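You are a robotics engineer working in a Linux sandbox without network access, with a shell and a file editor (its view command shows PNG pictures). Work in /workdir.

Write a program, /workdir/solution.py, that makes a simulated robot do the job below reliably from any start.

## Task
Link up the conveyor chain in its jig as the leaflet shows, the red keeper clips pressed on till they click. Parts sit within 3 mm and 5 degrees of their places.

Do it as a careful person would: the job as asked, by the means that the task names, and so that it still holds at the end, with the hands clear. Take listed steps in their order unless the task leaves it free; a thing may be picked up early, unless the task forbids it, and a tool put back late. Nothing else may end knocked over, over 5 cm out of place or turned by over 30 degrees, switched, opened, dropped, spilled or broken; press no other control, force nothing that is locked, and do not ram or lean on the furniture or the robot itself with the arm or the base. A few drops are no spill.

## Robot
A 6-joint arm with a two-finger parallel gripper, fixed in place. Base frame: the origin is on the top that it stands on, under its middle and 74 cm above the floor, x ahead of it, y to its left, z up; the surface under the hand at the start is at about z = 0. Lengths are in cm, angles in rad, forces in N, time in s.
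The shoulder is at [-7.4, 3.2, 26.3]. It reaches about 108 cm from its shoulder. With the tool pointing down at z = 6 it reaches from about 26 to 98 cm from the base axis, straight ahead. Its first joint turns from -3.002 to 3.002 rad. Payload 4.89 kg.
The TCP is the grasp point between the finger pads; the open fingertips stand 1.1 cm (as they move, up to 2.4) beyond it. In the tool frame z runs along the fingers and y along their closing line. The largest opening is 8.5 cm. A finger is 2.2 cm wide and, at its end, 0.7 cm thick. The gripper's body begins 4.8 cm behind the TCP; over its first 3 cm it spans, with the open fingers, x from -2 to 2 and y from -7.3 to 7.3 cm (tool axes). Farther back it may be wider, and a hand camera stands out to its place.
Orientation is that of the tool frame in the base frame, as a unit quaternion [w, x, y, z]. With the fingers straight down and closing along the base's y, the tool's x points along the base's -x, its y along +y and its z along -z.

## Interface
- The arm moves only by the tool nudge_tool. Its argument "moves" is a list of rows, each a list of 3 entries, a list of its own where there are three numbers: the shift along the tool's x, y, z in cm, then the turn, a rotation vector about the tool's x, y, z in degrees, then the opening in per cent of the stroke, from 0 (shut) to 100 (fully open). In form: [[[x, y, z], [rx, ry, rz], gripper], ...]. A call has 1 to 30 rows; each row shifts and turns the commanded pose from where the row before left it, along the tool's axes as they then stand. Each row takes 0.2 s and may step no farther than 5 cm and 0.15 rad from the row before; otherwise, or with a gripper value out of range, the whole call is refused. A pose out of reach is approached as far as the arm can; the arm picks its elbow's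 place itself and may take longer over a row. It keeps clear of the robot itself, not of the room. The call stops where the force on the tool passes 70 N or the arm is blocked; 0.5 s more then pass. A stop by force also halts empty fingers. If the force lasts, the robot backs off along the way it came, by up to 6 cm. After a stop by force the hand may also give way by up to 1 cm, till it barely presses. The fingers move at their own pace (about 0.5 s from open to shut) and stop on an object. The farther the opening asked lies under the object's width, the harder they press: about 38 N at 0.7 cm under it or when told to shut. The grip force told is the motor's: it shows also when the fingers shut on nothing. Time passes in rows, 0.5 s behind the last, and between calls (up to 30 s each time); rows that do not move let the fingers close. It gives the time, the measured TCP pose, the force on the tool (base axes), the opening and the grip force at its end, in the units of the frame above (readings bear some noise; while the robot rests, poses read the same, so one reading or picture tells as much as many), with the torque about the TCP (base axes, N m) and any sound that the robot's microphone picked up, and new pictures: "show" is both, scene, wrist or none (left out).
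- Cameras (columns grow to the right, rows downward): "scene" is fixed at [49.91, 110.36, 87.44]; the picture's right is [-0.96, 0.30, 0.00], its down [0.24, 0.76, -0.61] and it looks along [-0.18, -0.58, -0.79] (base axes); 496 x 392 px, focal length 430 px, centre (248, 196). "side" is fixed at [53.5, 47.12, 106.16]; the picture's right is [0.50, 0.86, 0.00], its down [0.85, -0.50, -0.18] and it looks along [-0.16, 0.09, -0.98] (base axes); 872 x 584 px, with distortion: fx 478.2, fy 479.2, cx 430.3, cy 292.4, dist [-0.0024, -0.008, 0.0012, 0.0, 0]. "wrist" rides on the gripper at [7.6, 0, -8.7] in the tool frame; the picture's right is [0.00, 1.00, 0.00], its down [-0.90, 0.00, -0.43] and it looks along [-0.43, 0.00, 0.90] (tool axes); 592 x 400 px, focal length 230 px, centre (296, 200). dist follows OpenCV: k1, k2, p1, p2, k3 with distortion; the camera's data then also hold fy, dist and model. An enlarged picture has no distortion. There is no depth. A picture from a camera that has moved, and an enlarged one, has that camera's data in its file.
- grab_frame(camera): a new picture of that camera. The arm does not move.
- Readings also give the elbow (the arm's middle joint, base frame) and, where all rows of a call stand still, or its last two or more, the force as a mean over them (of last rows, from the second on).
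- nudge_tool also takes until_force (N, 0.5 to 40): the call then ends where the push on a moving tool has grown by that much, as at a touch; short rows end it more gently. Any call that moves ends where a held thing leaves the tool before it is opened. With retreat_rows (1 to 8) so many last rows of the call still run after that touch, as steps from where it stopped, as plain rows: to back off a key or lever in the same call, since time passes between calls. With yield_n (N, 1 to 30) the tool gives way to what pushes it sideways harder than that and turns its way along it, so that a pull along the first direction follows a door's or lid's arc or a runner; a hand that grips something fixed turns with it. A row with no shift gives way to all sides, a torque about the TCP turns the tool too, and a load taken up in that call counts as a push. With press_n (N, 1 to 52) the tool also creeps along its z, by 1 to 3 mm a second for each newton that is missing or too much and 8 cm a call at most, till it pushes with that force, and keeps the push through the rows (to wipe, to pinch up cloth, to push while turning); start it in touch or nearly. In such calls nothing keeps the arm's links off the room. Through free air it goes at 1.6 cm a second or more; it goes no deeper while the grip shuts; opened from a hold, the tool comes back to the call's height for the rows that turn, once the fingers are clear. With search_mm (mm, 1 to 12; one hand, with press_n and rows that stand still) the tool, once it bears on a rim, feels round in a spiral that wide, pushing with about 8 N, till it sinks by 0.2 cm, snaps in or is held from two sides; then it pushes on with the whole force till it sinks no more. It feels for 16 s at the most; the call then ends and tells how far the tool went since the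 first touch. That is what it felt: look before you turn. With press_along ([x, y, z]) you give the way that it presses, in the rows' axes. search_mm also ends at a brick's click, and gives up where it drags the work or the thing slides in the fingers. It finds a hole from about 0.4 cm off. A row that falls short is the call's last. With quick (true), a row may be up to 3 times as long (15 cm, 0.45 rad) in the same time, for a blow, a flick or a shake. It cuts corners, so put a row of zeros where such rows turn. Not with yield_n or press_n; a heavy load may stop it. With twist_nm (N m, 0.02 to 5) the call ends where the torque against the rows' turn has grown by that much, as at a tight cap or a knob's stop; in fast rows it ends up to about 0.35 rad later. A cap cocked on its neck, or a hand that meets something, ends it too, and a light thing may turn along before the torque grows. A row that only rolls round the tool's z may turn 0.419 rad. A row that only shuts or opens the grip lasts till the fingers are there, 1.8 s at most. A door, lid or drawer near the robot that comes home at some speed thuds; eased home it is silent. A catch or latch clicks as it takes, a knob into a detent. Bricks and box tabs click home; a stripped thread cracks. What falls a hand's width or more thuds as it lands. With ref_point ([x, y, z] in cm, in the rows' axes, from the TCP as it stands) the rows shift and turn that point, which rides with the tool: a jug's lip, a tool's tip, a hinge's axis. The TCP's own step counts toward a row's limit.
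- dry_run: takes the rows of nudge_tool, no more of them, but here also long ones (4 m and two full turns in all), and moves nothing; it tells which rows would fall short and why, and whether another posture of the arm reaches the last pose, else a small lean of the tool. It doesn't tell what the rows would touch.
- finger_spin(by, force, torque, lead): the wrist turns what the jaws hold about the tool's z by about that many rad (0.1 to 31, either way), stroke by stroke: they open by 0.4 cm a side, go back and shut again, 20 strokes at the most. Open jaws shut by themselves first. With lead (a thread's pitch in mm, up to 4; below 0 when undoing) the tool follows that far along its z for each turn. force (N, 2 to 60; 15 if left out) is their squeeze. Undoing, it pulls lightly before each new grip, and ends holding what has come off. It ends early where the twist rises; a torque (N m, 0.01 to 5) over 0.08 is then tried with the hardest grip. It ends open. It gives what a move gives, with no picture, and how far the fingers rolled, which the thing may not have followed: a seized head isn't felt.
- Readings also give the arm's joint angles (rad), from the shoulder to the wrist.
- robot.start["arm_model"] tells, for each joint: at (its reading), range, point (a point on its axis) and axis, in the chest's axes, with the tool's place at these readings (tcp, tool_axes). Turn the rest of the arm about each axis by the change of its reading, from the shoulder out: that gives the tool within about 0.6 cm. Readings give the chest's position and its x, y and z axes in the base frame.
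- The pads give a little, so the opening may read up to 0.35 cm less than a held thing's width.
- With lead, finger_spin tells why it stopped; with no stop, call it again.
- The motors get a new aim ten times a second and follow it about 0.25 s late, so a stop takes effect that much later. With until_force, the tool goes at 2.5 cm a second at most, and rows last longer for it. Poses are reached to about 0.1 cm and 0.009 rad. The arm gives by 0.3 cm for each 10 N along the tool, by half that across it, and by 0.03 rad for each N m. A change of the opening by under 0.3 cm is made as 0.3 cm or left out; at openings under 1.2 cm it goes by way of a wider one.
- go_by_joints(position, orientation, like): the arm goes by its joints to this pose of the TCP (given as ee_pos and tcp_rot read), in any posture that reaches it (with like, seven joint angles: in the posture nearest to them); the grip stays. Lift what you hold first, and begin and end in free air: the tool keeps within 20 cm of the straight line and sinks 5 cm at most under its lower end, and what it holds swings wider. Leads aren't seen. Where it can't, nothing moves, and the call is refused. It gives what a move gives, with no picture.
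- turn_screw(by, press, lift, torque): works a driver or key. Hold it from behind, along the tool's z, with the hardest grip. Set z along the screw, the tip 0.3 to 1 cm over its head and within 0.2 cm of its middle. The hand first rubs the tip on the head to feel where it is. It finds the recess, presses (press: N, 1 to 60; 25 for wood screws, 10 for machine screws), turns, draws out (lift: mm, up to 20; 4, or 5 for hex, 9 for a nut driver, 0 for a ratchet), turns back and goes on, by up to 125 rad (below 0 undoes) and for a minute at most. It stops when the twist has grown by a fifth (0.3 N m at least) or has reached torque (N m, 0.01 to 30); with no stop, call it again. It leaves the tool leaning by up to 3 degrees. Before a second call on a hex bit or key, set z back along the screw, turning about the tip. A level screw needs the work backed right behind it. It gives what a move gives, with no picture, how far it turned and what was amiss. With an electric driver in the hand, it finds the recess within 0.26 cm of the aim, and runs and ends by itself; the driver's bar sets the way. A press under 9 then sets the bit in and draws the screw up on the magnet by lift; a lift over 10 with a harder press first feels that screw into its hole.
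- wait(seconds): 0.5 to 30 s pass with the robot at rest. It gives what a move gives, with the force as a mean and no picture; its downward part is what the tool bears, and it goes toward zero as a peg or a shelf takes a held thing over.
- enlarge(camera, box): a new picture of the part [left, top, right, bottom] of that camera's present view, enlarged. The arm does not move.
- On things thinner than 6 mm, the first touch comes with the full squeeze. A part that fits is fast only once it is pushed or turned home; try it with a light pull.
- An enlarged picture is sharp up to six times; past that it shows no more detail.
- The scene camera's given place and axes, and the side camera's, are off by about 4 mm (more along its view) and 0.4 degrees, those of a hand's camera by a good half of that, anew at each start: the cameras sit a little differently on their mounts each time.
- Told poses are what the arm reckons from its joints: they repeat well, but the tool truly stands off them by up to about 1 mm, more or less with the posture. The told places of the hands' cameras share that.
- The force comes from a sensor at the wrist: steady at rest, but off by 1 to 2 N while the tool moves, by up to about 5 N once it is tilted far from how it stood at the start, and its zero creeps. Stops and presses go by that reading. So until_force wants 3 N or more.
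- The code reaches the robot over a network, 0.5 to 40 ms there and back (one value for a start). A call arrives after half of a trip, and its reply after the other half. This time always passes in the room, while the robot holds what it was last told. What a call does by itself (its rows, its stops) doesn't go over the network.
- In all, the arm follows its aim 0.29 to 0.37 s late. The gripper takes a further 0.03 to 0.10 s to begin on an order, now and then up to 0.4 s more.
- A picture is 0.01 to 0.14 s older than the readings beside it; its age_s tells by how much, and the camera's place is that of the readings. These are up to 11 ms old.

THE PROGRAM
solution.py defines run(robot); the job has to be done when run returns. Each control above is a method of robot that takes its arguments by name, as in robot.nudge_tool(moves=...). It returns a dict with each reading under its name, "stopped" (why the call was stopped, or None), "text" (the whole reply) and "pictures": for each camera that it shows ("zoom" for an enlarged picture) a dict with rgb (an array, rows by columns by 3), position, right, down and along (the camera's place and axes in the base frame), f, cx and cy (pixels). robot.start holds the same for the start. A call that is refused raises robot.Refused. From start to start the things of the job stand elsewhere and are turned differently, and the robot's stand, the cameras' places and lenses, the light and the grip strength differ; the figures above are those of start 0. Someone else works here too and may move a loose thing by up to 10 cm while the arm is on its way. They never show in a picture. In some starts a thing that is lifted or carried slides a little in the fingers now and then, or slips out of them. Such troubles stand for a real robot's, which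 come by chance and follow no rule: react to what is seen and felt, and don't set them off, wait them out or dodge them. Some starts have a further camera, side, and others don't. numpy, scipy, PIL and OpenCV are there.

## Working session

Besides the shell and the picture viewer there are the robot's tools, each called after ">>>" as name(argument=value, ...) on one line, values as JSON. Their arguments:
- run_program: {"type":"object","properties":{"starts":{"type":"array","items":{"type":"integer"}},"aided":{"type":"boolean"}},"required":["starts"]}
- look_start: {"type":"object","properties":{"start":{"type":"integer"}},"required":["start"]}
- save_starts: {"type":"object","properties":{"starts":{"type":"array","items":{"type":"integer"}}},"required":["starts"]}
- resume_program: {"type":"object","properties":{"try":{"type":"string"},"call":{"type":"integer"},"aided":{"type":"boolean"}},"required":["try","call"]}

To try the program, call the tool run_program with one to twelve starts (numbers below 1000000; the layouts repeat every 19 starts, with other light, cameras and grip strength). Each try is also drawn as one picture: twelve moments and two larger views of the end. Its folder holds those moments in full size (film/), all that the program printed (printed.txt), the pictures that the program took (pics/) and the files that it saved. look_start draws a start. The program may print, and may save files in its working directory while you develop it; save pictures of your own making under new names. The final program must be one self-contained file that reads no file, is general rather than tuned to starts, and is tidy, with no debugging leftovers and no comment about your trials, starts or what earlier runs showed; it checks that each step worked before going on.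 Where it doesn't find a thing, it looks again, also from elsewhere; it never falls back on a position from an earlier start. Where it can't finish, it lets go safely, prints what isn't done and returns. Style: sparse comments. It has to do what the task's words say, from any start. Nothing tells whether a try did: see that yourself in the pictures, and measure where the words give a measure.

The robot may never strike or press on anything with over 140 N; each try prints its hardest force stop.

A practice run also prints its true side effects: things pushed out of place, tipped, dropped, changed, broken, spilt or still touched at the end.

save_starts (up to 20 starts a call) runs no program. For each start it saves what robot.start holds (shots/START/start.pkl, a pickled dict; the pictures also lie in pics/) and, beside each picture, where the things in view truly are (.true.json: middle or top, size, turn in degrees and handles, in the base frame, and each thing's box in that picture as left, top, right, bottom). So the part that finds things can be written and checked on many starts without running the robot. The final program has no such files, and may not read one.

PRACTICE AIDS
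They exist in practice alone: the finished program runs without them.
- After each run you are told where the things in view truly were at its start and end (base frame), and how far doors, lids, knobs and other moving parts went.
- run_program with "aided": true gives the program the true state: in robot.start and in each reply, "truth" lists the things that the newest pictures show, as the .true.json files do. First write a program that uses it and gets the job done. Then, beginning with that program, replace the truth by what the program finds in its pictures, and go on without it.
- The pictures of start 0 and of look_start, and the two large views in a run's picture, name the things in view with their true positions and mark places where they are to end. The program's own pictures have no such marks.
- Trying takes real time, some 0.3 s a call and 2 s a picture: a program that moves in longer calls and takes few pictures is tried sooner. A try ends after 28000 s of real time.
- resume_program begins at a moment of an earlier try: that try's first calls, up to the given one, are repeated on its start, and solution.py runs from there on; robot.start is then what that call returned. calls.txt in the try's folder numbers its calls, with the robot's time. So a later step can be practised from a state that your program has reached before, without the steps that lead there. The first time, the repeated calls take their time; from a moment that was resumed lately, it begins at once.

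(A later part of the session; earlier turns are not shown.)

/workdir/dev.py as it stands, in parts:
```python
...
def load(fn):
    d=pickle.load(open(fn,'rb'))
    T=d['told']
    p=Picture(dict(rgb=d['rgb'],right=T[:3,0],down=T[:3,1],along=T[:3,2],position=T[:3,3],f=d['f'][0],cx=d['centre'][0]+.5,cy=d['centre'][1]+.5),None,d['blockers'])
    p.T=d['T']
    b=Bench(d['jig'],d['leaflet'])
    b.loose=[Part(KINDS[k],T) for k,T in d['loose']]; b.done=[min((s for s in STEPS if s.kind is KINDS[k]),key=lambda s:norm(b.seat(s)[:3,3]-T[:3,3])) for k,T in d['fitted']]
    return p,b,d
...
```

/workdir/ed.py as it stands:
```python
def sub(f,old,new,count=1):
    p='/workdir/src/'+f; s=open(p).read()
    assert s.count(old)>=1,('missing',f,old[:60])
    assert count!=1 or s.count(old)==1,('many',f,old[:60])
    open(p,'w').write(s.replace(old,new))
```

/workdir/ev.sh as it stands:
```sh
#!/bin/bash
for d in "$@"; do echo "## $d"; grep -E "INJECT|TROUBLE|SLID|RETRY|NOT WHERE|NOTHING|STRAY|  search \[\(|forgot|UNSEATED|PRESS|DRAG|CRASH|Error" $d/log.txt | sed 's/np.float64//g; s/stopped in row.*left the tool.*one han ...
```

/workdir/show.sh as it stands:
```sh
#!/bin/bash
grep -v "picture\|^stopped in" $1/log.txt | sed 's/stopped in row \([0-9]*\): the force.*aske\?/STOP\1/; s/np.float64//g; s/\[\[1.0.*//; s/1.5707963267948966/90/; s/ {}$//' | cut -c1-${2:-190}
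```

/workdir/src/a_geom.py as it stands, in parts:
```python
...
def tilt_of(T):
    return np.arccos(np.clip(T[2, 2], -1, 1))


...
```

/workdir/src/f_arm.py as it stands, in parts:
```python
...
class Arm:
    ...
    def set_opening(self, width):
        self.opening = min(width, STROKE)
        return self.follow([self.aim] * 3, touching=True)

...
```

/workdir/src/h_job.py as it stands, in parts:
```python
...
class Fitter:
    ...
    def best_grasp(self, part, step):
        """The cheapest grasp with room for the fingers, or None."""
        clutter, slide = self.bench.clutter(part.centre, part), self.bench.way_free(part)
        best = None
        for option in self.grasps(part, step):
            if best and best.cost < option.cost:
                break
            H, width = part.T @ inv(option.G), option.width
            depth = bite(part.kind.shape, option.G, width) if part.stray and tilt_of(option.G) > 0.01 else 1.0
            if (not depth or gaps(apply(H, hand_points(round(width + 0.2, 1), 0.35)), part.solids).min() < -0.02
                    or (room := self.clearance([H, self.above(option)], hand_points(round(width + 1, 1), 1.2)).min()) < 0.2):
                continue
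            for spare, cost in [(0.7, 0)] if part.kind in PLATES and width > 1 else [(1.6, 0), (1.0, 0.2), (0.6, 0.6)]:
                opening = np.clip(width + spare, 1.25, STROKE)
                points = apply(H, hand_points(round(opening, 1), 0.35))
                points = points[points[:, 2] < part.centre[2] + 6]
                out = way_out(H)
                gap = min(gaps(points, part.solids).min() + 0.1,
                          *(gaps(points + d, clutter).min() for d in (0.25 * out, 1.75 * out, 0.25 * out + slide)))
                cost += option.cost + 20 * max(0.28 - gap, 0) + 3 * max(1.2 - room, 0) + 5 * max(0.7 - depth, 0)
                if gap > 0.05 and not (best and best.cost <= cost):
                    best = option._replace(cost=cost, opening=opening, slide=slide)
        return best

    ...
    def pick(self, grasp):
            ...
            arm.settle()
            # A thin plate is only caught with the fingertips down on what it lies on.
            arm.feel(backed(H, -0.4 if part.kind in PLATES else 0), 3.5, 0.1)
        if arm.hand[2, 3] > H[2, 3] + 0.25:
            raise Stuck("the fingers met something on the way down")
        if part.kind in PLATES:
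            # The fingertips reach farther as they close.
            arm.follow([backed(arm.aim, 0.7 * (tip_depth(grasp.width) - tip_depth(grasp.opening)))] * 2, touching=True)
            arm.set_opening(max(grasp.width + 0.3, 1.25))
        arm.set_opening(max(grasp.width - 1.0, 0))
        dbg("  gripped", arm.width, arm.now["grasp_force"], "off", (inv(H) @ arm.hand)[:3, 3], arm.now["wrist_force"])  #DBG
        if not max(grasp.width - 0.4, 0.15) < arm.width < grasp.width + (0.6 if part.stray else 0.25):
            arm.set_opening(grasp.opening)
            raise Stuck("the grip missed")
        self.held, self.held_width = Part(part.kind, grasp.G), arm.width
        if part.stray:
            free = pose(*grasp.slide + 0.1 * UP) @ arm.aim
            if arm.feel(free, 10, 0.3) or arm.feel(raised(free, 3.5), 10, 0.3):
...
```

View /workdir/tmp/a.png

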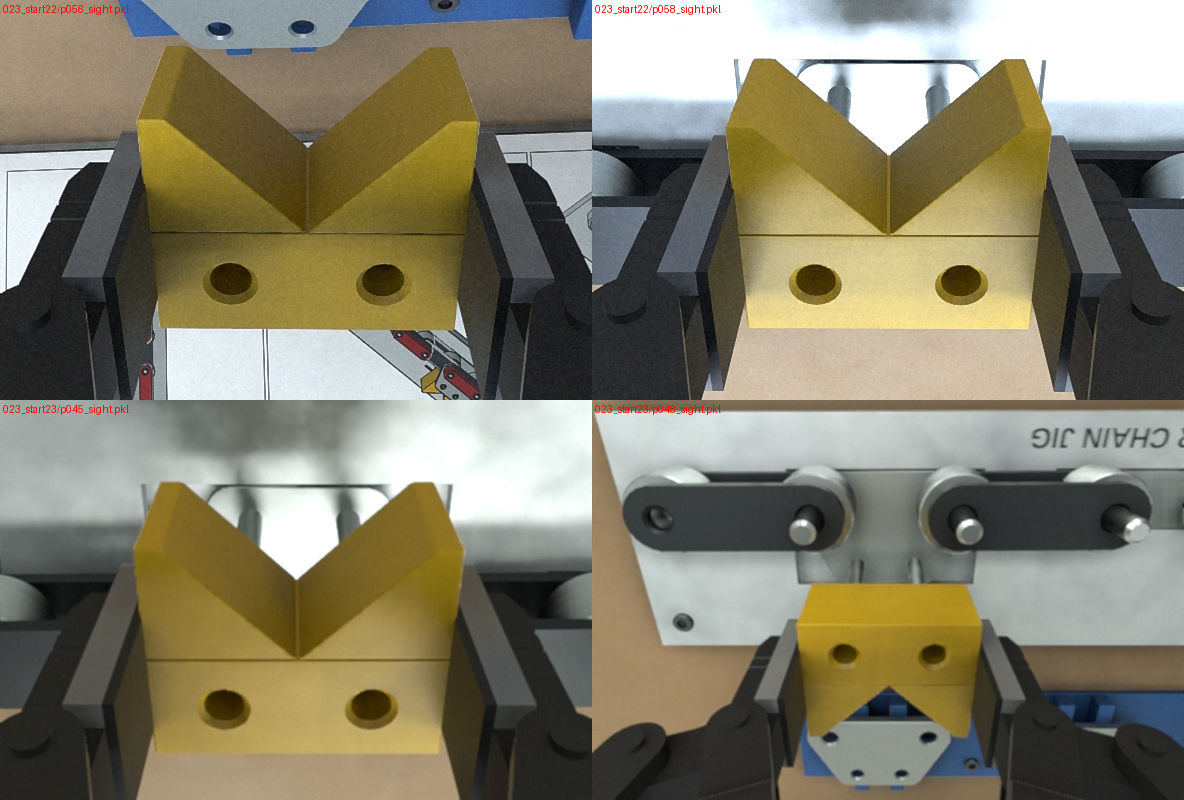

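>>> run_program(starts=[22,26,27,28,29,30])

```text
start 22: the program ran to its end; ended at 1887 s after 1064 calls; force stops 0; side effects: none; picture: runs/024_start22/film.png
truly, at the start (base frame, cm): wide pin link middle [34.7, 3.9, 2.1], turned 145.0 degrees; wide side plate middle [34.3, 28.7, 1.4], turned 45.0 degrees; narrow pin link middle [21.2, 24.4, 2.1], turned 57.0 degrees; narrow side plate middle [41.8, 35.5, 1.4], turned 49.0 degrees; wide pin link middle [27.4, 17.4, 2.1], turned 159.0 degrees; wide side plate middle [49.1, 43.5, 1.4], turned 45.0 degrees; black roller link middle [81.6, 46.6, 1.2], turned 20.0 degrees; black roller link middle [73.4, 28.1, 1.2], turned 18.0 degrees; black roller link middle [65.2, 58.5, 1.2], turned -168.0 degrees; black roller link middle [74.1, 40.2, 1.2], turned 159.0 degrees; yellow vee carrier middle [47.9, 2.0, 1.2], turned -62.0 degrees; yellow vee carrier middle [59.1, 49.5, 1.2], turned 36.0 degrees; red keeper clip middle [55.9, 13.9, 0.5], turned 124.0 degrees; red keeper clip middle [71.7, 50.1, 0.5], turned -143.0 degrees; red keeper clip middle [87.2, 38.5, 0.5], turned -143.0 degrees; leaflet middle [29.1, 51.1, 13.3], turned 45.0 degrees
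truly, at the end (base frame, cm): wide pin link middle [43.2, 20.2, 2.9], turned 44.0 degrees; wide side plate middle [36.5, 17.1, 1.4], turned 43.0 degrees; narrow pin link middle [51.3, 26.5, 2.9], turned 45.0 degrees; narrow side plate middle [51.2, 26.5, 3.8], turned 45.0 degrees; wide pin link middle [57.6, 34.6, 2.9], turned 45.0 degrees; wide side plate middle [49.1, 43.5, 1.4], turned 45.0 degrees; black roller link middle [62.0, 37.3, 2.4], turned -135.0 degrees; black roller link middle [47.7, 22.9, 2.4], turned 45.0 degrees; black roller link middle [40.5, 15.7, 2.4], turned -135.0 degrees; black roller link middle [54.9, 30.1, 2.4], turned -135.0 degrees; yellow vee carrier middle [41.5, 22.0, 2.4], turned 44.0 degrees; yellow vee carrier middle [55.9, 36.3, 2.4], turned 45.0 degrees; red keeper clip middle [55.9, 13.9, 0.5], turned 124.0 degrees; red keeper clip middle [71.7, 50.1, 0.5], turned -143.0 degrees; red keeper clip middle [87.2, 38.5, 0.5], turned -143.0 degrees; leaflet middle [29.1, 51.1, 13.3], turned 45.0 degrees
wide pin link: injected drop
wide pin link: none found that can be picked up
wide pin link: injected drop
roller link: injected drop
roller link: injected drop
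wide side plate: injected drop
wide side plate: the grip missed
wide side plate: the grip missed
wide side plate: the grip missed
wide side plate: the grip missed
wide side plate: the grip missed
wide side plate: the grip missed
wide side plate: the grip missed
wide side plate: the grip missed
wide side plate: the grip missed
wide side plate: the grip missed
wide side plate: the grip missed
wide side plate: the grip missed
wide side plate: the grip missed
wide side plate: the grip missed
wide side plate: the grip missed
Stopped: too many attempts
Not done: the wide side plate at -2 pitches from the jig's middle
Not done: the wide side plate at 2 pitches from the jig's middle
Not done: the keeper clip at 0 pitches from the jig's middle
Not done: the keeper clip at -2 pitches from the jig's middle
Not done: the keeper clip at 2 pitches from the jig's middle

start 26: the program ran to its end; ended at 1181 s after 625 calls; force stops 0; side effects: none; picture: runs/024_start26/film.png
truly, at the start (base frame, cm): wide pin link middle [42.7, 36.5, 2.1], turned 21.0 degrees; wide side plate middle [8.9, 44.6, 1.4], turned 85.0 degrees; narrow pin link middle [26.2, 27.4, 2.1], turned 102.0 degrees; narrow side plate middle [10.5, 54.7, 1.4], turned 90.0 degrees; wide pin link middle [9.4, 32.5, 2.1], turned 157.0 degrees; wide side plate middle [8.5, 65.5, 1.4], turned 81.0 degrees; black roller link middle [42.1, 84.2, 1.2], turned -96.0 degrees; black roller link middle [14.6, 81.0, 1.2], turned 42.0 degrees; black roller link middle [10.8, 93.2, 1.2], turned -8.0 degrees; black roller link middle [25.0, 90.3, 1.2], turned -65.0 degrees; yellow vee carrier middle [-5.0, 27.7, 1.2], turned -62.0 degrees; yellow vee carrier middle [34.1, 61.5, 1.2], turned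 -113.0 degrees; red keeper clip middle [31.3, 39.9, 0.5], turned 39.0 degrees; red keeper clip middle [31.9, 49.1, 0.5], turned 23.0 degrees; red keeper clip middle [49.0, 63.3, 0.5], turned -147.0 degrees; leaflet middle [-9.9, 55.0, 13.3], turned 90.0 degrees
truly, at the end (base frame, cm): wide pin link middle [21.3, 65.2, 2.9], turned 90.0 degrees; wide side plate middle [21.3, 44.9, 3.8], turned 90.0 degrees; narrow pin link middle [22.5, 55.0, 2.9], turned 90.0 degrees; narrow side plate middle [22.5, 55.0, 3.8], turned 90.0 degrees; wide pin link middle [21.3, 44.9, 2.9], turned 90.0 degrees; wide side plate middle [21.4, 65.1, 3.8], turned 90.0 degrees; black roller link middle [22.5, 70.2, 2.4], turned 90.0 degrees; black roller link middle [22.5, 49.9, 2.4], turned 90.0 degrees; black roller link middle [22.5, 39.7, 2.4], turned -91.0 degrees; black roller link middle [22.5, 60.1, 2.4], turned -90.0 degrees; yellow vee carrier middle [18.9, 65.1, 2.4], turned -90.0 degrees; yellow vee carrier middle [18.9, 44.9, 2.4], turned 90.0 degrees; red keeper clip middle [22.6, 44.9, 4.5], turned 90.0 degrees; red keeper clip middle [22.5, 55.0, 4.5], turned 90.0 degrees; red keeper clip middle [22.6, 65.2, 4.5], turned -90.0 degrees; leaflet middle [-9.9, 55.0, 13.3], turned 90.0 degrees
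narrow pin link: injected drop
roller link: injected drop
roller link: stopped in row 6: the held thing left the tool
vee carrier: injected drop
wide side plate: injected drop
keeper clip: injected drop
The chain is linked up and its three clips are on.

start 27: the program ran to its end; ended at 1188 s after 650 calls; force stops 0; side effects: none; picture: runs/024_start27/film.png
truly, at the start (base frame, cm): wide pin link middle [42.0, 7.4, 2.1], turned 120.0 degrees; wide side plate middle [60.5, -2.5, 1.4], turned -45.0 degrees; narrow pin link middle [35.5, -0.9, 2.1], turned 12.0 degrees; narrow side plate middle [67.1, -8.5, 1.4], turned -43.0 degrees; wide pin link middle [50.3, 18.0, 2.1], turned 126.0 degrees; wide side plate middle [75.3, -17.3, 1.4], turned -45.0 degrees; black roller link middle [76.6, -55.2, 1.2], turned -131.0 degrees; black roller link middle [44.8, -37.0, 1.2], turned -143.0 degrees; black roller link middle [63.0, -49.9, 1.2], turned -127.0 degrees; black roller link middle [89.9, -35.0, 1.2], turned 10.0 degrees; yellow vee carrier middle [53.8, 5.7, 1.2], turned -43.0 degrees; yellow vee carrier middle [76.3, -43.2, 1.2], turned -40.0 degrees; red keeper clip middle [52.1, -30.1, 0.5], turned 128.0 degrees; red keeper clip middle [43.7, -22.1, 0.5], turned -47.0 degrees; red keeper clip middle [60.0, -43.7, 0.5], turned -98.0 degrees
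truly, at the end (base frame, cm): wide pin link middle [52.0, -11.4, 2.9], turned -45.0 degrees; wide side plate middle [52.0, -11.5, 3.8], turned -45.0 degrees; narrow pin link middle [58.4, -19.4, 2.9], turned 135.0 degrees; narrow side plate middle [58.4, -19.4, 3.8], turned 136.0 degrees; wide pin link middle [66.4, -25.8, 2.9], turned -45.0 degrees; wide side plate middle [66.4, -25.8, 3.8], turned -45.0 degrees; black roller link middle [47.6, -8.7, 2.4], turned 135.0 degrees; black roller link middle [54.8, -15.9, 2.4], turned 136.0 degrees; black roller link middle [62.0, -23.0, 2.4], turned -46.0 degrees; black roller link middle [69.1, -30.2, 2.4], turned -45.0 degrees; yellow vee carrier middle [53.8, -9.7, 2.4], turned -45.0 degrees; yellow vee carrier middle [68.1, -24.1, 2.4], turned -45.0 degrees; red keeper clip middle [58.4, -19.4, 4.5], turned 135.0 degrees; red keeper clip middle [51.2, -12.3, 4.5], turned -45.0 degrees; red keeper clip middle [65.6, -26.7, 4.5], turned 135.0 degrees; leaflet middle [80.7, 2.8, 13.3], turned -47.0 degrees
roller link: injected drop
roller link: stopped in row 8: the held thing left the tool
roller link: injected drop
narrow side plate: stopped in row 13: the held thing left the tool
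wide side plate: injected drop
wide side plate: stopped in row 6: the held thing left the tool
keeper clip: injected drop
keeper clip: injected drop
The chain is linked up and its three clips are on.

start 28: the program ran to its end; ended at 1249 s after 646 calls; force stops 0; side effects: none; picture: runs/024_start28/film.png
truly, at the start (base frame, cm): wide pin link middle [52.6, 3.2, 2.1], turned -61.0 degrees; wide side plate middle [60.5, -2.5, 1.4], turned -45.0 degrees; narrow pin link middle [40.6, -28.3, 2.1], turned -118.0 degrees; narrow side plate middle [66.4, -9.2, 1.4], turned -45.0 degrees; wide pin link middle [40.1, 4.1, 2.1], turned -119.0 degrees; wide side plate middle [73.9, -16.6, 1.4], turned -43.0 degrees; black roller link middle [48.7, -34.0, 1.2], turned -169.0 degrees; black roller link middle [68.3, -41.7, 1.2], turned 145.0 degrees; black roller link middle [81.8, -52.2, 1.2], turned -100.0 degrees; black roller link middle [86.4, -39.7, 1.2], turned -112.0 degrees; yellow vee carrier middle [48.8, 16.7, 1.2], turned -78.0 degrees; yellow vee carrier middle [93.1, -29.0, 1.2], turned -68.0 degrees; red keeper clip middle [47.8, -22.1, 0.5], turned 37.0 degrees; red keeper clip middle [31.6, -10.3, 0.5], turned -171.0 degrees; red keeper clip middle [82.2, -33.6, 0.5], turned -130.0 degrees; leaflet middle [78.0, 1.9, 13.3], turned -45.0 degrees
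truly, at the end (base frame, cm): wide pin link middle [52.0, -11.4, 2.9], turned -45.0 degrees; wide side plate middle [66.4, -25.8, 3.8], turned -45.0 degrees; narrow pin link middle [58.4, -19.5, 2.9], turned 135.0 degrees; narrow side plate middle [58.3, -19.5, 3.8], turned 135.0 degrees; wide pin link middle [66.4, -25.8, 2.9], turned -45.0 degrees; wide side plate middle [52.1, -11.5, 3.8], turned -45.0 degrees; black roller link middle [54.8, -15.9, 2.4], turned 135.0 degrees; black roller link middle [61.9, -23.1, 2.4], turned 135.0 degrees; black roller link middle [69.1, -30.2, 2.4], turned 135.0 degrees; black roller link middle [47.6, -8.7, 2.4], turned -45.0 degrees; yellow vee carrier middle [53.7, -9.7, 2.4], turned -45.0 degrees; yellow vee carrier middle [68.1, -24.1, 2.4], turned -45.0 degrees; red keeper clip middle [58.4, -19.5, 4.5], turned 135.0 degrees; red keeper clip middle [65.5, -26.7, 4.5], turned 135.0 degrees; red keeper clip middle [51.2, -12.3, 4.5], turned 135.0 degrees; leaflet middle [78.0, 1.9, 13.3], turned -45.0 degrees
wide pin link: injected drop
wide pin link: injected drop
wide pin link: stopped in row 5: the held thing left the tool
roller link: none found that can be picked up
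roller link: injected drop
roller link: none found that can be picked up
roller link: injected drop
keeper clip: none found that can be picked up
keeper clip: injected drop
keeper clip: injected drop
The chain is linked up and its three clips are on.

start 29: the program ran to its end; ended at 943 s after 515 calls; force stops 1, the hardest at 70 N; side effects: none; picture: runs/024_start29/film.png
truly, at the start (base frame, cm): wide pin link middle [2.3, 38.2, 2.1], turned -78.0 degrees; wide side plate middle [2.1, 61.3, 1.4], turned 40.0 degrees; narrow pin link middle [14.7, 39.0, 2.1], turned 92.0 degrees; narrow side plate middle [10.3, 68.0, 1.4], turned 54.0 degrees; wide pin link middle [-7.2, 43.7, 2.1], turned 72.0 degrees; wide side plate middle [17.6, 75.5, 1.4], turned 40.0 degrees; black roller link middle [47.8, 61.9, 1.2], turned 91.0 degrees; black roller link middle [53.4, 73.8, 1.2], turned 83.0 degrees; black roller link middle [40.2, 70.9, 1.2], turned -116.0 degrees; black roller link middle [35.2, 81.5, 1.2], turned -101.0 degrees; yellow vee carrier middle [-10.1, 52.8, 1.2], turned 62.0 degrees; yellow vee carrier middle [29.9, 91.1, 1.2], turned -59.0 degrees; red keeper clip middle [23.2, 51.7, 0.5], turned -20.0 degrees; red keeper clip middle [29.9, 47.5, 0.5], turned 76.0 degrees; red keeper clip middle [6.0, 70.9, 0.5], turned 48.0 degrees; leaflet middle [-4.2, 80.7, 13.3], turned 46.0 degrees
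truly, at the end (base frame, cm): wide pin link middle [11.4, 52.0, 2.9], turned 45.0 degrees; wide side plate middle [11.4, 52.0, 3.8], turned 45.0 degrees; narrow pin link middle [19.5, 58.4, 2.9], turned -135.0 degrees; narrow side plate middle [19.4, 58.4, 3.8], turned -135.0 degrees; wide pin link middle [25.8, 66.4, 2.9], turned 45.0 degrees; wide side plate middle [25.8, 66.4, 3.8], turned 45.0 degrees; black roller link middle [15.9, 54.8, 2.4], turned -135.0 degrees; black roller link middle [30.2, 69.1, 2.4], turned -135.0 degrees; black roller link middle [23.1, 61.9, 2.4], turned -135.0 degrees; black roller link middle [8.7, 47.6, 2.4], turned 44.0 degrees; yellow vee carrier middle [9.7, 53.7, 2.4], turned 45.0 degrees; yellow vee carrier middle [24.0, 68.1, 2.4], turned 45.0 degrees; red keeper clip middle [19.5, 58.4, 4.5], turned 45.0 degrees; red keeper clip middle [12.3, 51.2, 4.5], turned 45.0 degrees; red keeper clip middle [26.6, 65.6, 4.5], turned 45.0 degrees; leaflet middle [-4.2, 80.7, 13.3], turned 46.0 degrees
roller link: injected drop
roller link: injected drop
roller link: injected drop
vee carrier: injected drop
The chain is linked up and its three clips are on.

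start 30: the program ran to its end; ended at 1186 s after 629 calls; force stops 1, the hardest at 70 N; side effects: none; picture: runs/024_start30/film.png
truly, at the start (base frame, cm): wide pin link middle [76.8, -12.6, 2.1], turned -75.0 degrees; wide side plate middle [65.5, -41.0, 1.4], turned -180.0 degrees; narrow pin link middle [87.7, -18.9, 2.1], turned 89.0 degrees; narrow side plate middle [55.1, -39.1, 1.4], turned -178.0 degrees; wide pin link middle [87.2, -28.1, 2.1], turned -177.0 degrees; wide side plate middle [44.4, -41.6, 1.4], turned 175.0 degrees; black roller link middle [19.1, -45.5, 1.2], turned -9.0 degrees; black roller link middle [49.7, -17.2, 1.2], turned 98.0 degrees; black roller link middle [35.7, 3.2, 1.2], turned -92.0 degrees; black roller link middle [29.9, -39.3, 1.2], turned -76.0 degrees; yellow vee carrier middle [85.6, -35.9, 1.2], turned 96.0 degrees; yellow vee carrier middle [24.0, -52.1, 1.2], turned 122.0 degrees; red keeper clip middle [78.1, -23.6, 0.5], turned 162.0 degrees; red keeper clip middle [56.7, -17.6, 0.5], turned -91.0 degrees; red keeper clip middle [67.7, -20.9, 0.5], turned -179.0 degrees; leaflet middle [54.3, -56.9, 13.3], turned -177.0 degrees
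truly, at the end (base frame, cm): wide pin link middle [44.9, -28.7, 2.9], turned 180.0 degrees; wide side plate middle [65.2, -28.7, 3.8], turned 180.0 degrees; narrow pin link middle [55.0, -27.5, 2.9], turned 1.0 degrees; narrow side plate middle [55.0, -27.5, 3.8], turned -180.0 degrees; wide pin link middle [65.2, -28.7, 2.9], turned -180.0 degrees; wide side plate middle [44.9, -28.7, 3.8], turned -180.0 degrees; black roller link middle [39.8, -27.5, 2.4], turned 0.0 degrees; black roller link middle [60.1, -27.5, 2.4], turned 0.0 degrees; black roller link middle [70.3, -27.5, 2.4], turned -180.0 degrees; black roller link middle [50.0, -27.5, 2.4], turned -1.0 degrees; yellow vee carrier middle [65.2, -31.2, 2.4], turned -179.0 degrees; yellow vee carrier middle [44.9, -31.2, 2.4], turned 0.0 degrees; red keeper clip middle [65.2, -27.5, 4.5], turned -180.0 degrees; red keeper clip middle [55.0, -27.5, 4.5], turned -179.0 degrees; red keeper clip middle [44.9, -27.5, 4.5], turned 0.0 degrees; leaflet middle [54.3, -56.9, 13.3], turned -177.0 degrees
roller link: injected drop
roller link: injected drop
roller link: none found that can be picked up
vee carrier: injected drop
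narrow side plate: injected drop
wide side plate: injected drop
keeper clip: injected drop
The chain is linked up and its three clips are on.
```

```bash
cd /workdir; ./show.sh runs/024_start22 220 | awk '/INJECT drop wide side plate/{f=1} f' | head -70
```

```text
[341|1428] INJECT drop wide side plate -2 jig [-14.07    0.669   6.5  ]
[343|1431] TROUBLE wide side plate injected drop hand [39.58 18.11  8.9 ] jig [-14.162   2.33    8.879]
[344|1432] ===== wide side plate -2
[347|1462]   search [('wide side plate', (14.8))] [36.428 17.004  1.345] jig [-17.171   3.782   1.324] tilt 1.266
[348|1476] pick wide side plate STRAY [36.428 17.004  1.345] 43.098 w 7.36 cost 4.32 open 8.06 direct False lean 1.266 askew 0.0 slide [0. 0. 0.]
[350|1479]    call 20 {'until_force': 5} t 1125.7 hand [36.62 16.97  5.65] F [-1.2  0.   1.4] w 8.0 
[351|1482]    call 11 {'until_force': 3.5} t 1128.5 hand [36.44 17.01  4.79] F [-3.6 -1.1  7. ] w 8.04 
[354|1486]   gripped 6.32 0.0 off [ 0.077  0.053 -0.238] [-1.6, -0.2, 0.8]
[355|1487] TROUBLE wide side plate the grip missed hand [36.41 17.    4.82] jig [-17.187   3.792   4.799]
[356|1488] ===== wide side plate -2
[361|1517]   search [('wide side plate', (12.4))] [36.386 17.044  1.321] jig [-17.173   3.84    1.299] tilt 0.866
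[362|1532] pick wide side plate STRAY [36.386 17.044  1.321] 43.092 w 7.36 cost 4.447 open 8.06 direct False lean 0.866 askew 0.0 slide [0. 0. 0.]
[364|1536]    call 20 {'until_force': 5} t 1176.9 hand [37.4  15.93  5.65] F [-1.5 -0.1  1.2] w 8.04 
[365|1539]    call 11 {'until_force': 3.5} t 1179.6 hand [37.44 15.94  4.87] F [-1.6 -0.4  1.8] w 8.04 stopped in row 11: the force on the tool changed by as much 
[368|1544]   gripped 6.32 0.1 off [0.056 0.049 0.05 ] [-1.6, -0.2, 0.8]
[369|1545] TROUBLE wide side plate the grip missed hand [37.37 15.91  5.06] jig [-17.281   2.342   5.039]
[370|1546] ===== wide side plate -2
[375|1579]   search [('wide side plate', (14.4))] [36.408 17.036  1.335] jig [-17.163   3.818   1.314] tilt 1.849
[376|1593] pick wide side plate STRAY [36.408 17.036  1.335] 42.908 w 7.36 cost 4.468 open 8.06 direct False lean 1.849 askew 0.0 slide [0. 0. 0.]
[378|1598]    call 20 {'until_force': 5} t 1229.9 hand [35.5  18.06  5.72] F [-1.5  0.1  1.3] w 8.04 
[379|1601]    call 11 {'until_force': 3.5} t 1232.7 hand [35.48 18.07  4.79] F [-2.1 -0.2  3.4] w 8.04 
[382|1604]   gripped 6.32 0.1 off [ 0.024 -0.025 -0.234] [-1.3, -0.4, 1.3]
[383|1605] TROUBLE wide side plate the grip missed hand [35.47 18.09  4.85] jig [-17.078   5.227   4.829]
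[384|1607] ===== wide side plate -2
[389|1637]   search [('wide side plate', (14.3))] [36.401 17.032  1.328] jig [-17.17    3.821   1.307] tilt 1.711
[390|1653] pick wide side plate STRAY [36.401 17.032  1.328] 42.939 w 7.36 cost 4.487 open 8.06 direct False lean 1.711 askew 0.0 slide [0. 0. 0.]
[392|1657]    call 20 {'until_force': 5} t 1287.1 hand [36.48 16.94  5.7 ] F [-1.7 -0.5  0.7] w 8.04 
[393|1660]    call 11 {'until_force': 3.5} t 1289.9 hand [36.49 16.96  4.77] F [-1.8 -0.8  2. ] w 8.04 
[396|1663]   gripped 6.32 0.0 off [ 0.009  0.018 -0.198] [-1.6, -0.2, 0.8]
[397|1664] TROUBLE wide side plate the grip missed hand [36.49 16.96  4.84] jig [-17.158   3.707   4.819]
[398|1666] ===== wide side plate -2
[402|1693]   search [('wide side plate', (14.4))] [36.415 17.023  1.375] jig [-17.167   3.804   1.354] tilt 1.454
[403|1711] pick wide side plate STRAY [36.415 17.023  1.375] 42.933 w 7.36 cost 4.614 open 8.06 direct False lean 1.454 askew 0.0 slide [0. 0. 0.]
[405|1714]    call 20 {'until_force': 5} t 1338.8 hand [37.5  15.79  5.71] F [-1.5 -0.1  1.1] w 8.04 
[406|1718]    call 11 {'until_force': 3.5} t 1341.7 hand [37.52 15.78  4.9 ] F [-1.4 -0.3  1.7] w 8.04 stopped in row 11: the force on the tool changed by as much 
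[409|1725]   gripped 6.45 2.7 off [0.099 0.097 0.315] [0.9, 2.2, 7.4]
[410|1729] TROUBLE wide side plate the grip missed hand [37.62 15.83  5.37] jig [-17.161   2.109   5.349]
[411|1730] ===== wide side plate -2
[415|1758]   search [('wide side plate', (14.5))] [36.413 17.036  1.372] jig [-17.159   3.815   1.351] tilt 1.81
[416|1778] pick wide side plate STRAY [36.413 17.036  1.372] 42.938 w 7.36 cost 4.624 open 8.06 direct False lean 1.81 askew 0.0 slide [0. 0. 0.]
[418|1783]    call 20 {'until_force': 5} t 1391.8 hand [35.41 18.03  5.74] F [-1.3  0.1  0.4] w 8.04 
[419|1785]    call 11 {'until_force': 3.5} t 1394.6 hand [35.43 18.04  4.75] F [-1.3  0.2  0.9] w 8.04 
[422|1789]   gripped 6.32 0.0 off [-0.03  -0.063 -0.18 ] [-1.6, 0.0, 0.6]
[423|1790] TROUBLE wide side plate the grip missed hand [35.4  18.03  4.95] jig [-17.17    5.234   4.929]
[424|1792] ===== wide side plate -2
[428|1822]   search [('wide side plate', (14.1))] [36.403 17.031  1.346] jig [-17.169   3.819   1.324] tilt 1.94
[429|1841] pick wide side plate STRAY [36.403 17.031  1.346] 42.927 w 7.36 cost 5.834 open 8.06 direct False lean 1.94 askew 0.0 slide [0. 0. 0.]
[431|1846]    call 20 {'until_force': 5} t 1440.3 hand [36.52 16.93  5.67] F [-1.6  0.   0.9] w 8.04 
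[432|1848]    call 11 {'until_force': 3.5} t 1443.1 hand [36.49 16.88  4.73] F [-1.2 -0.2  0.7] w 8.04 
[435|1851]   gripped 6.32 0.1 off [-0.031  0.03  -0.234] [-1.1, -0.2, 0.6]
[436|1852] TROUBLE wide side plate the grip missed hand [36.49 16.91  4.82] jig [-17.194   3.671   4.799]
[437|1853] ===== wide side plate -2
[442|1890]   search [('wide side plate', (13.6))] [36.431 17.031  1.327] jig [-17.15    3.799   1.306] tilt 1.484
[443|1911] pick wide side plate STRAY [36.431 17.031  1.327] 42.942 w 4.73 cost 5.939 open 5.43 direct False lean 1.484 askew 0.0 slide [0. 0. 0.]
[445|1916]    call 20 {'until_force': 5} t 1496.7 hand [36.58 16.93  6.42] F [-1.1 -0.3  0.8] w 5.44 
[446|1919]    call 12 {'until_force': 3.5} t 1499.1 hand [36.51 16.99  5.69] F [-1.2  0.   1.1] w 5.44 stopped in row 10: the force on the tool changed by as much 
[449|1924]   gripped 3.72 0.0 off [0.02  0.031 0.093] [-1.2, 0.3, 0.8]
[450|1926] TROUBLE wide side plate the grip missed hand [36.51 16.99  5.78] jig [-17.123   3.714   5.759]
[451|1928] ===== wide side plate -2
[455|1962]   search [('wide side plate', (13.3))] [36.421 17.031  1.329] jig [-17.157   3.806   1.307] tilt 1.5
[456|1981] pick wide side plate STRAY [36.421 17.031  1.329] 42.923 w 7.36 cost 5.958 open 8.06 direct False lean 1.5 askew 0.0 slide [0. 0. 0.]
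[458|1986]    call 20 {'until_force': 5} t 1547.7 hand [37.55 15.78  5.66] F [-1.3 -0.5  0.9] w 8.04 
[459|1990]    call 11 {'until_force': 3.5} t 1550.4 hand [37.56 15.91  4.88] F [-1.3 -0.7  2. ] w 8.04 stopped in row 11: the force on the tool changed by as much 
[462|2000]   gripped 6.4 2.8 off [ 0.039 -0.118  0.349] [-0.9, 1.6, 8.7]
[463|2003] TROUBLE wide side plate the grip missed hand [37.55 15.96  5.36] jig [-17.118   2.25    5.339]
[464|2004] ===== wide side plate -2
[469|2040]   search [('wide side plate', (12.5))] [36.4   17.044  1.336] jig [-17.163   3.829   1.315] tilt 0.364
[470|2061] pick wide side plate STRAY [36.4   17.044  1.336] 43.064 w 4.73 cost 4.518 open 5.43 direct False lean 0.364 askew 0.0 slide [0. 0. 0.]
[472|2065]    call 20 {'until_force': 5} t 1604.2 hand [35.31 16.02  6.34] F [-1.1 -0.2  0.8] w 5.44 
[473|2068]    call 11 {'until_force': 3.5} t 1606.8 hand [35.32 16.03  5.62] F [-1.3  0.1  0.7] w 5.44 stopped in row 10: the force on the tool changed by as much 
```

```bash
cd /workdir && for s in 29 30; do echo "## $s"; ./show.sh runs/024_start$s 330 | grep -B8 -A5 "70 N"; done
```

```text
## 29
[117| 321]   gripped 2.24 38.8 off [-0.002  0.013  0.003] [0.0, -0.2, 1.5]
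[119| 326] INJECT drop roller link -3 jig [-18.156  -3.802   6.5  ]
[121| 327] TROUBLE roller link injected drop hand [ 9.28 42.5   9.47] jig [-18.31   -3.887   9.503]
[122| 328] ===== roller link -3
[125| 366]   search [('roller link', (18.1))] [14.764 32.809  1.201] jig [-21.31  -14.61    1.235] tilt 0.77
[126| 378] pick roller link  [14.689 32.82   1.167] 23.929 w 2.29 cost 0.0 open 3.89 direct True lean 0.0 askew 0.0 slide [0. 0. 0.]
[128| 383]    call 20 {'until_force': 5} t 379.9 hand [14.68 32.9   3.14] F [0.  0.3 0.4] w 3.87 
[129| 384]    call 6 {'until_force': 3.5} t 381.9 hand [14.7  32.79  2.64] F [0.2 0.1 0.6] w 3.87 
[130| 386]    call 3 {} t 383.1 hand [14.69 32.79  2.74] F [ 0.5  1.2 -0.8] w 2.24 stopped in row 3: the force on the tool passed its limit at 70 N (the readings are from after the stop); the commanded pose is now the measured one
[130| 386]   gripped 2.24 38.6 off [0.012 0.028 0.143] [0.5, 1.2, -0.8]
[133| 400]   in hand [-0.083 -0.065 -0.011] [-0.019 -0.298 -0.187] share 0.544
[133| 400]   jig error [0.058 0.007 0.   ] share 0.682
[138| 407]   lined up [-0.027  0.038  4.093]
[139| 417]    call 30 {'until_force': 5} t 403.5 hand [ 8.74 47.63  3.89] F [ 0.7 -0.2 -2.1] w 2.24 stopped in row 29: the force on the tool changed by as much 
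## 30
[109| 288]   lined up [ 0.05  -0.009  4.166]
[110| 293]    call 30 {'until_force': 5} t 310.9 hand [ 49.84 -27.38   3.77] F [ 0.8  0.5 -1.7] w 2.24 stopped in row 30: the force on the tool changed by as much 
[110| 293]   down [ 0.012 -0.014  0.006] [0.8, 0.5, -1.7]
[112| 297]   seated? roller link [-0.103 -0.003 -0.021] [-0.085  0.107  0.162] (0.6033321424449941, 59.519999999999996)
[112| 297] ===== roller link -3
[113| 301] pick roller link  [35.699  3.301  1.178] -91.992 w 2.29 cost 0.0 open 3.89 direct True lean 0.0 askew 0.0 slide [0. 0. 0.]
[115| 304]    call 20 {'until_force': 5} t 324.8 hand [35.78  3.27  3.28] F [0.3 0.2 0.1] w 3.88 
[116| 305]    call 7 {'until_force': 3.5} t 326.9 hand [35.73  3.28  2.58] F [0.8 1.2 0.8] w 3.88 
[117| 306]    call 3 {} t 328.0 hand [35.81  3.25  2.71] F [ 4.  -0.2  1.5] w 2.24 stopped in row 2: the force on the tool passed its limit at 70 N (the readings are from after the stop); the commanded pose is now the measured one
[117| 306]   gripped 2.24 37.1 off [-0.047 -0.112  0.102] [4.0, -0.2, 1.5]
[119| 312] INJECT drop roller link -3 jig [-11.804  -0.578   6.5  ]
[121| 314] TROUBLE roller link injected drop hand [ 66.71 -26.94   9.5 ] jig [-11.723  -0.435   9.522]
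[122| 314] ===== roller link -3
[125| 353]   search [('roller link', (17.6))] [ 65.245 -26.174   2.331] jig [-10.257  -1.2     2.352] tilt 1.247
```

```bash
cd /workdir && for f in runs/01[2-9]*/log.txt runs/02*/log.txt; do grep -H -B4 "70 N" $f | grep -E "70 N|pick|3.5}" | sed 's/np.float64//g; s/runs.//; s/.log.txt//; s/the force on the tool passed its limit at//; s/(the readings.*//' | cut -c1-170; done | head -60; cat runs/0{15,19,22,23,24}*/log.txt | grep -c "pick roller"; cat exp3.py exp4.py | head -60
```

```text
023_start37-[461|1815]    picture 113 pick
023_start37-[461|1817] pick wide side plate  [  6.607 -43.03    0.158] -33.257 w 4.74 cost 0.25 open 5.44 direct True lean 0.0 askew 0.0 slide [0. 0. 0.]
023_start37-[464|1827]    call 9 {'until_force': 3.5} t 1398.9 hand [  7.01 -43.4    1.95] F [ 1.  -0.3  0.6] w 5.61  {}
023_start37:[465|1828]    call 3 {} t 1399.9 hand [  6.98 -43.42   2.1 ] F [ 1.  -0.1  4. ] w 4.72 stopped in row 2:  70 N 
024_start29-[126| 376]    picture 38 pick
024_start29-[126| 378] pick roller link  [14.689 32.82   1.167] 23.929 w 2.29 cost 0.0 open 3.89 direct True lean 0.0 askew 0.0 slide [0. 0. 0.]
024_start29-[129| 384]    call 6 {'until_force': 3.5} t 381.9 hand [14.7  32.79  2.64] F [0.2 0.1 0.6] w 3.87  {}
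024_start29:[130| 386]    call 3 {} t 383.1 hand [14.69 32.79  2.74] F [ 0.5  1.2 -0.8] w 2.24 stopped in row 3:  70 N 
024_start30-[113| 300]    picture 34 pick
024_start30-[113| 301] pick roller link  [35.699  3.301  1.178] -91.992 w 2.29 cost 0.0 open 3.89 direct True lean 0.0 askew 0.0 slide [0. 0. 0.]
024_start30-[116| 305]    call 7 {'until_force': 3.5} t 326.9 hand [35.73  3.28  2.58] F [0.8 1.2 0.8] w 3.88  {}
024_start30:[117| 306]    call 3 {} t 328.0 hand [35.81  3.25  2.71] F [ 4.  -0.2  1.5] w 2.24 stopped in row 2:  70 N 
130
def _work(self):
    arm = self.arm
    self.find_jig(); arm.set_opening(0); self.calibrate(); self.survey()
    b = self.bench
    rng = np.random.default_rng()
    stage = int(rng.choice([0, 1, 2, 2, 3, 4, 6, 7, 9, 9, 10, 11, 12]))
    for step in STEPS[:stage]:
        dbg("=====", step.kind.name, step.pitches)
        self.carry_out(step)
    later = STEPS[stage:]
    chosen = [later[0]]
    for colours_ in ("steel",), ("black",), ("yellow",), ("red",), ("red",):
        c = [s for s in later if s.kind.colour in colours_ and s not in chosen and (s.kind.colour != later[0].kind.colour or s.kind is CLIP)]
        if c: chosen.append(c[0])
    chosen = chosen[:3]
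    names = {'black roller link': 'roller link', 'yellow vee carrier': 'vee carrier', 'red keeper clip': 'keeper clip'}
    for step, x in zip(chosen, rng.permutation([-11, 0, 11])):
        b.missing = lambda kind: False
        grasp = self.approach(step); self.pick(grasp)
        target = apply(b.jig, (x + rng.uniform(-2, 2), rng.choice([rng.uniform(-2, 5)] * 4 + [rng.uniform(9, 15)]), 0))
        for _ in range(50):
            T = pose(*target[:2], 6.8, rng.uniform(0, 6.28)) @ turned(np.r_[rng.normal(0, .15, 2), 0]) @ pose(*-step.kind.shape.middle[:2])
            H = T @ inv(self.held.T)
            if self.go_to_any([H]): break
        arm.set_opening(self.held_width + 1.5); self.held = None
        arm.follow([arm.aim] * 3)
        self.rise()
        update = b.update; b.update = lambda *a: None
        list(islice(self.explore(target, 10, 26), 1))
        b.update = update
        truth = self.robot.grab_frame(camera="scene")["truth"] + self.robot.grab_frame(camera="side")["truth"] if "side" in self.robot.start["pictures"] else []
        truth = truth + self.robot.grab_frame(camera="wrist")["truth"]
        known = [p.centre for p in b.fitted + b.loose]
        c = [t for t in truth if names.get(t["name"], t["name"]) == step.kind.name and min(norm(np.array(known) - t["centre"])) > 0.8]
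        if not c: dbg("DROP no truth", step.kind.name); continue
        t = min(c, key=lambda t: norm(np.array(t["centre"]) - target))
        self.close_views(np.r_[target[:2] + rng.normal(0, 1.5, 2), 2])
        dbg("DROP", step.kind.name, "stage", stage, "last picture", _n[0], "jig", apply(inv(b.jig), t["centre"]).round(1), {k: t[k] for k in ("centre", "yaw", "tilt", "foot_top_z")})
        _pickle.dump(dict(t, kind=KINDS.index(step.kind), last=_n[0], truth=truth), open(f"drop{_n[0]:03d}.pkl", "wb"))
Fitter.work = _work
def run(robot):
    f=Fitter(robot); arm=f.arm
    def dry(poses):
        r=robot.dry_run(moves=arm.rows(poses)); return r
    def at(r,b,z,roll=0,pitch=0):
        H=pose(arm.axis[0]+r*np.cos(b),arm.axis[1]+r*np.sin(b),z)
        return H@pose(yaw=arm.posture(H)[1]-roll)@turned([0,pitch,0])
    r=dry([raised(arm.aim,1)]); print(r)
    b0=arm.bearing(arm.aim[:3,3])
    import re
    def first(poses):
        r=dry(poses); t=r["text"]
        m=re.search(r"row (\d+)[^\n]*",t)
        if not m: return None,t[:80]
        return int(m.group(1))-1,m.group(0)[:110]
    shown=False
    for rad in 30,42,60,80:
      for z in 3,10,25:
        poses=[at(50,b0,25),at(50,(b0-1)/2,25),at(50,-1,25),at(rad,-1.1,z)]+[at(rad,b,z) for b in np.linspace(-1.2,-2.2,26)]
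        if not shown: print(dry(poses)); shown=Truecat: 'runs/015*/log.txt': No such file or directory
```

```bash
cd /workdir && python - <<'E'
from ed import sub
sub('h_job.py','''if part.stray and tilt_of(option.G) > 0.01 else 1.0''','''if part.stray else 1.0''')
sub('h_job.py','''            arm.set_opening(max(grasp.width + 0.3, 1.25))
        arm.set_opening(max(grasp.width - 1.0, 0))''','''        arm.set_opening(max(grasp.width - 0.1, 1.25))
        arm.set_opening(max(grasp.width - 1.0, 0))''')
E
ls shots | tr '\n' ' '; grep -n "" runs/024_start22/calls.txt | sed -n '1,5p' | cut -c1-200; awk 'NR>1' runs/024_start22/calls.txt | grep -E " 11[01][0-9]\.[0-9]| 109[0-9]\.[0-9]" | cut -c1-150 | head -30; cat fake.py | head -50
```

```text
0 1 10 11 12 13 14 15 16 17 18 2 3 37 38 4 47 48 49 5 50 51 52 53 54 55 56 57 58 6 60 61 62 63 64 7 8 9 1:1 3.0 s nudge_tool
2:2 3.0 s dry_run
3:3 7.0 s nudge_tool
4:4 7.0 s enlarge
5:5 7.1 s dry_run
757 1092.1 s nudge_tool
758 1092.1 s enlarge
759 1092.2 s dry_run
760 1096.2 s nudge_tool
761 1096.2 s enlarge
762 1096.2 s dry_run
763 1100.2 s nudge_tool
764 1100.2 s enlarge
765 1118.3 s dry_run
exec(open('/workdir/dev.py').read())
class Fake:
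    """moves without a simulator, to check the planner"""
    class Refused(Exception): pass
    def __init__(s,n):
        s.start=pickle.load(open(f'/workdir/shots/{n}/start.pkl','rb')); s.now=dict(s.start)
        w,x,y,z=s.now['tcp_rot']; s.T=turned(Rotation.from_quat([x,y,z,w]).as_rotvec(),s.now['ee_pos']); s.rows=0
    def nudge_tool(s,moves,**k):
        assert len(moves)<=30
        for d,r,g in moves:
            assert norm(np.array(d))<5 and norm(np.radians(r))<.15,(d,r)
            s.T=s.T@turned(np.radians(r),d); s.rows+=1
        x,y,z,w=Rotation.from_matrix(s.T[:3,:3]).as_quat()
        s.now=dict(s.now,ee_pos=s.T[:3,3].tolist(),tcp_rot=[w,x,y,z],width=g*.0855,stopped=None)
        return s.now
Fake.dry_run=lambda s,moves:{'text':'every row is in reach'}
```

```bash
cd /workdir && sed -n '745,758p' runs/024_start22/calls.txt; grep -B3 -A8 "INJECT drop wide side" runs/024_start22/log.txt | cut -c1-160; ls runs/024_start22/*.pkl | sed -n '95,110p' | tr '\n' ' '; python - <<'E'
import pickle
s=pickle.load(open('/workdir/shots/3/start.pkl','rb')); print(s.keys())
E
```

```text
745 1072.9 s nudge_tool
746 1075.8 s nudge_tool
747 1076.8 s nudge_tool
748 1078.0 s nudge_tool
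749 1079.4 s nudge_tool
750 1081.0 s nudge_tool
751 1081.0 s dry_run
752 1082.7 s nudge_tool
753 1084.1 s nudge_tool
754 1085.7 s nudge_tool
755 1086.7 s nudge_tool
756 1086.7 s dry_run
757 1092.1 s nudge_tool
758 1092.1 s enlarge
[335|1416]    call 16 {'until_force': 5} t 1072.9 hand [34.24 28.61  4.08] F [-1.9 -0.4  1. ] w 5.4  {}
[336|1418]    call 11 {'until_force': 3.5} t 1075.8 hand [34.28 28.61  3.24] F [-1.5 -0.2  1.6] w 5.4 stopped in row 11: the force on the tool changed by as muc
[339|1422]   gripped 4.72 35.1 off [ 0.015  0.012 -0.049] [-1.4, -0.8, 2.2]
[341|1428] INJECT drop wide side plate -2 jig [-14.07    0.669   6.5  ]
[343|1431] TROUBLE wide side plate injected drop hand [39.58 18.11  8.9 ] jig [-14.162   2.33    8.879]
[344|1432] ===== wide side plate -2
[345|1438]    picture 94 close
[346|1442]    picture 95 close
[347|1446]    picture 96 close
[347|1462]   search [('wide side plate', np.float64(14.8))] [36.428 17.004  1.345] jig [-17.171   3.782   1.324] tilt 1.266
[348|1476] pick wide side plate STRAY [36.428 17.004  1.345] 43.098 w 7.36 cost 4.32 open 8.06 direct False lean 1.266 askew 0.0 slide [0. 0. 0.]
[350|1479]    call 20 {'until_force': 5} t 1125.7 hand [36.62 16.97  5.65] F [-1.2  0.   1.4] w 8.0  {}
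runs/024_start22/p095_close.pkl runs/024_start22/p096_close.pkl runs/024_start22/p097_close.pkl runs/024_start22/p098_close.pkl runs/024_start22/p099_close.pkl runs/024_start22/p100_close.pkl runs/024_start22/p101_close.pkl runs/024_start22/p102_close.pkl runs/024_start22/p103_close.pkl runs/024_start22/p104_close.pkl runs/024_start22/p105_close.pkl runs/024_start22/p106_close.pkl runs/024_start22/p107_close.pkl runs/024_start22/p108_close.pkl runs/024_start22/p109_close.pkl runs/024_start22/p110_close.pkl dict_keys(['stopped', 'text', 'time', 'ee_pos', 'tcp_rot', 'wrist_force', 'ft_torque', 'width', 'grasp_force', 'joint angles', 'elbow', 'chest position', 'chest axes', 'pictures', 'arm_model'])
```

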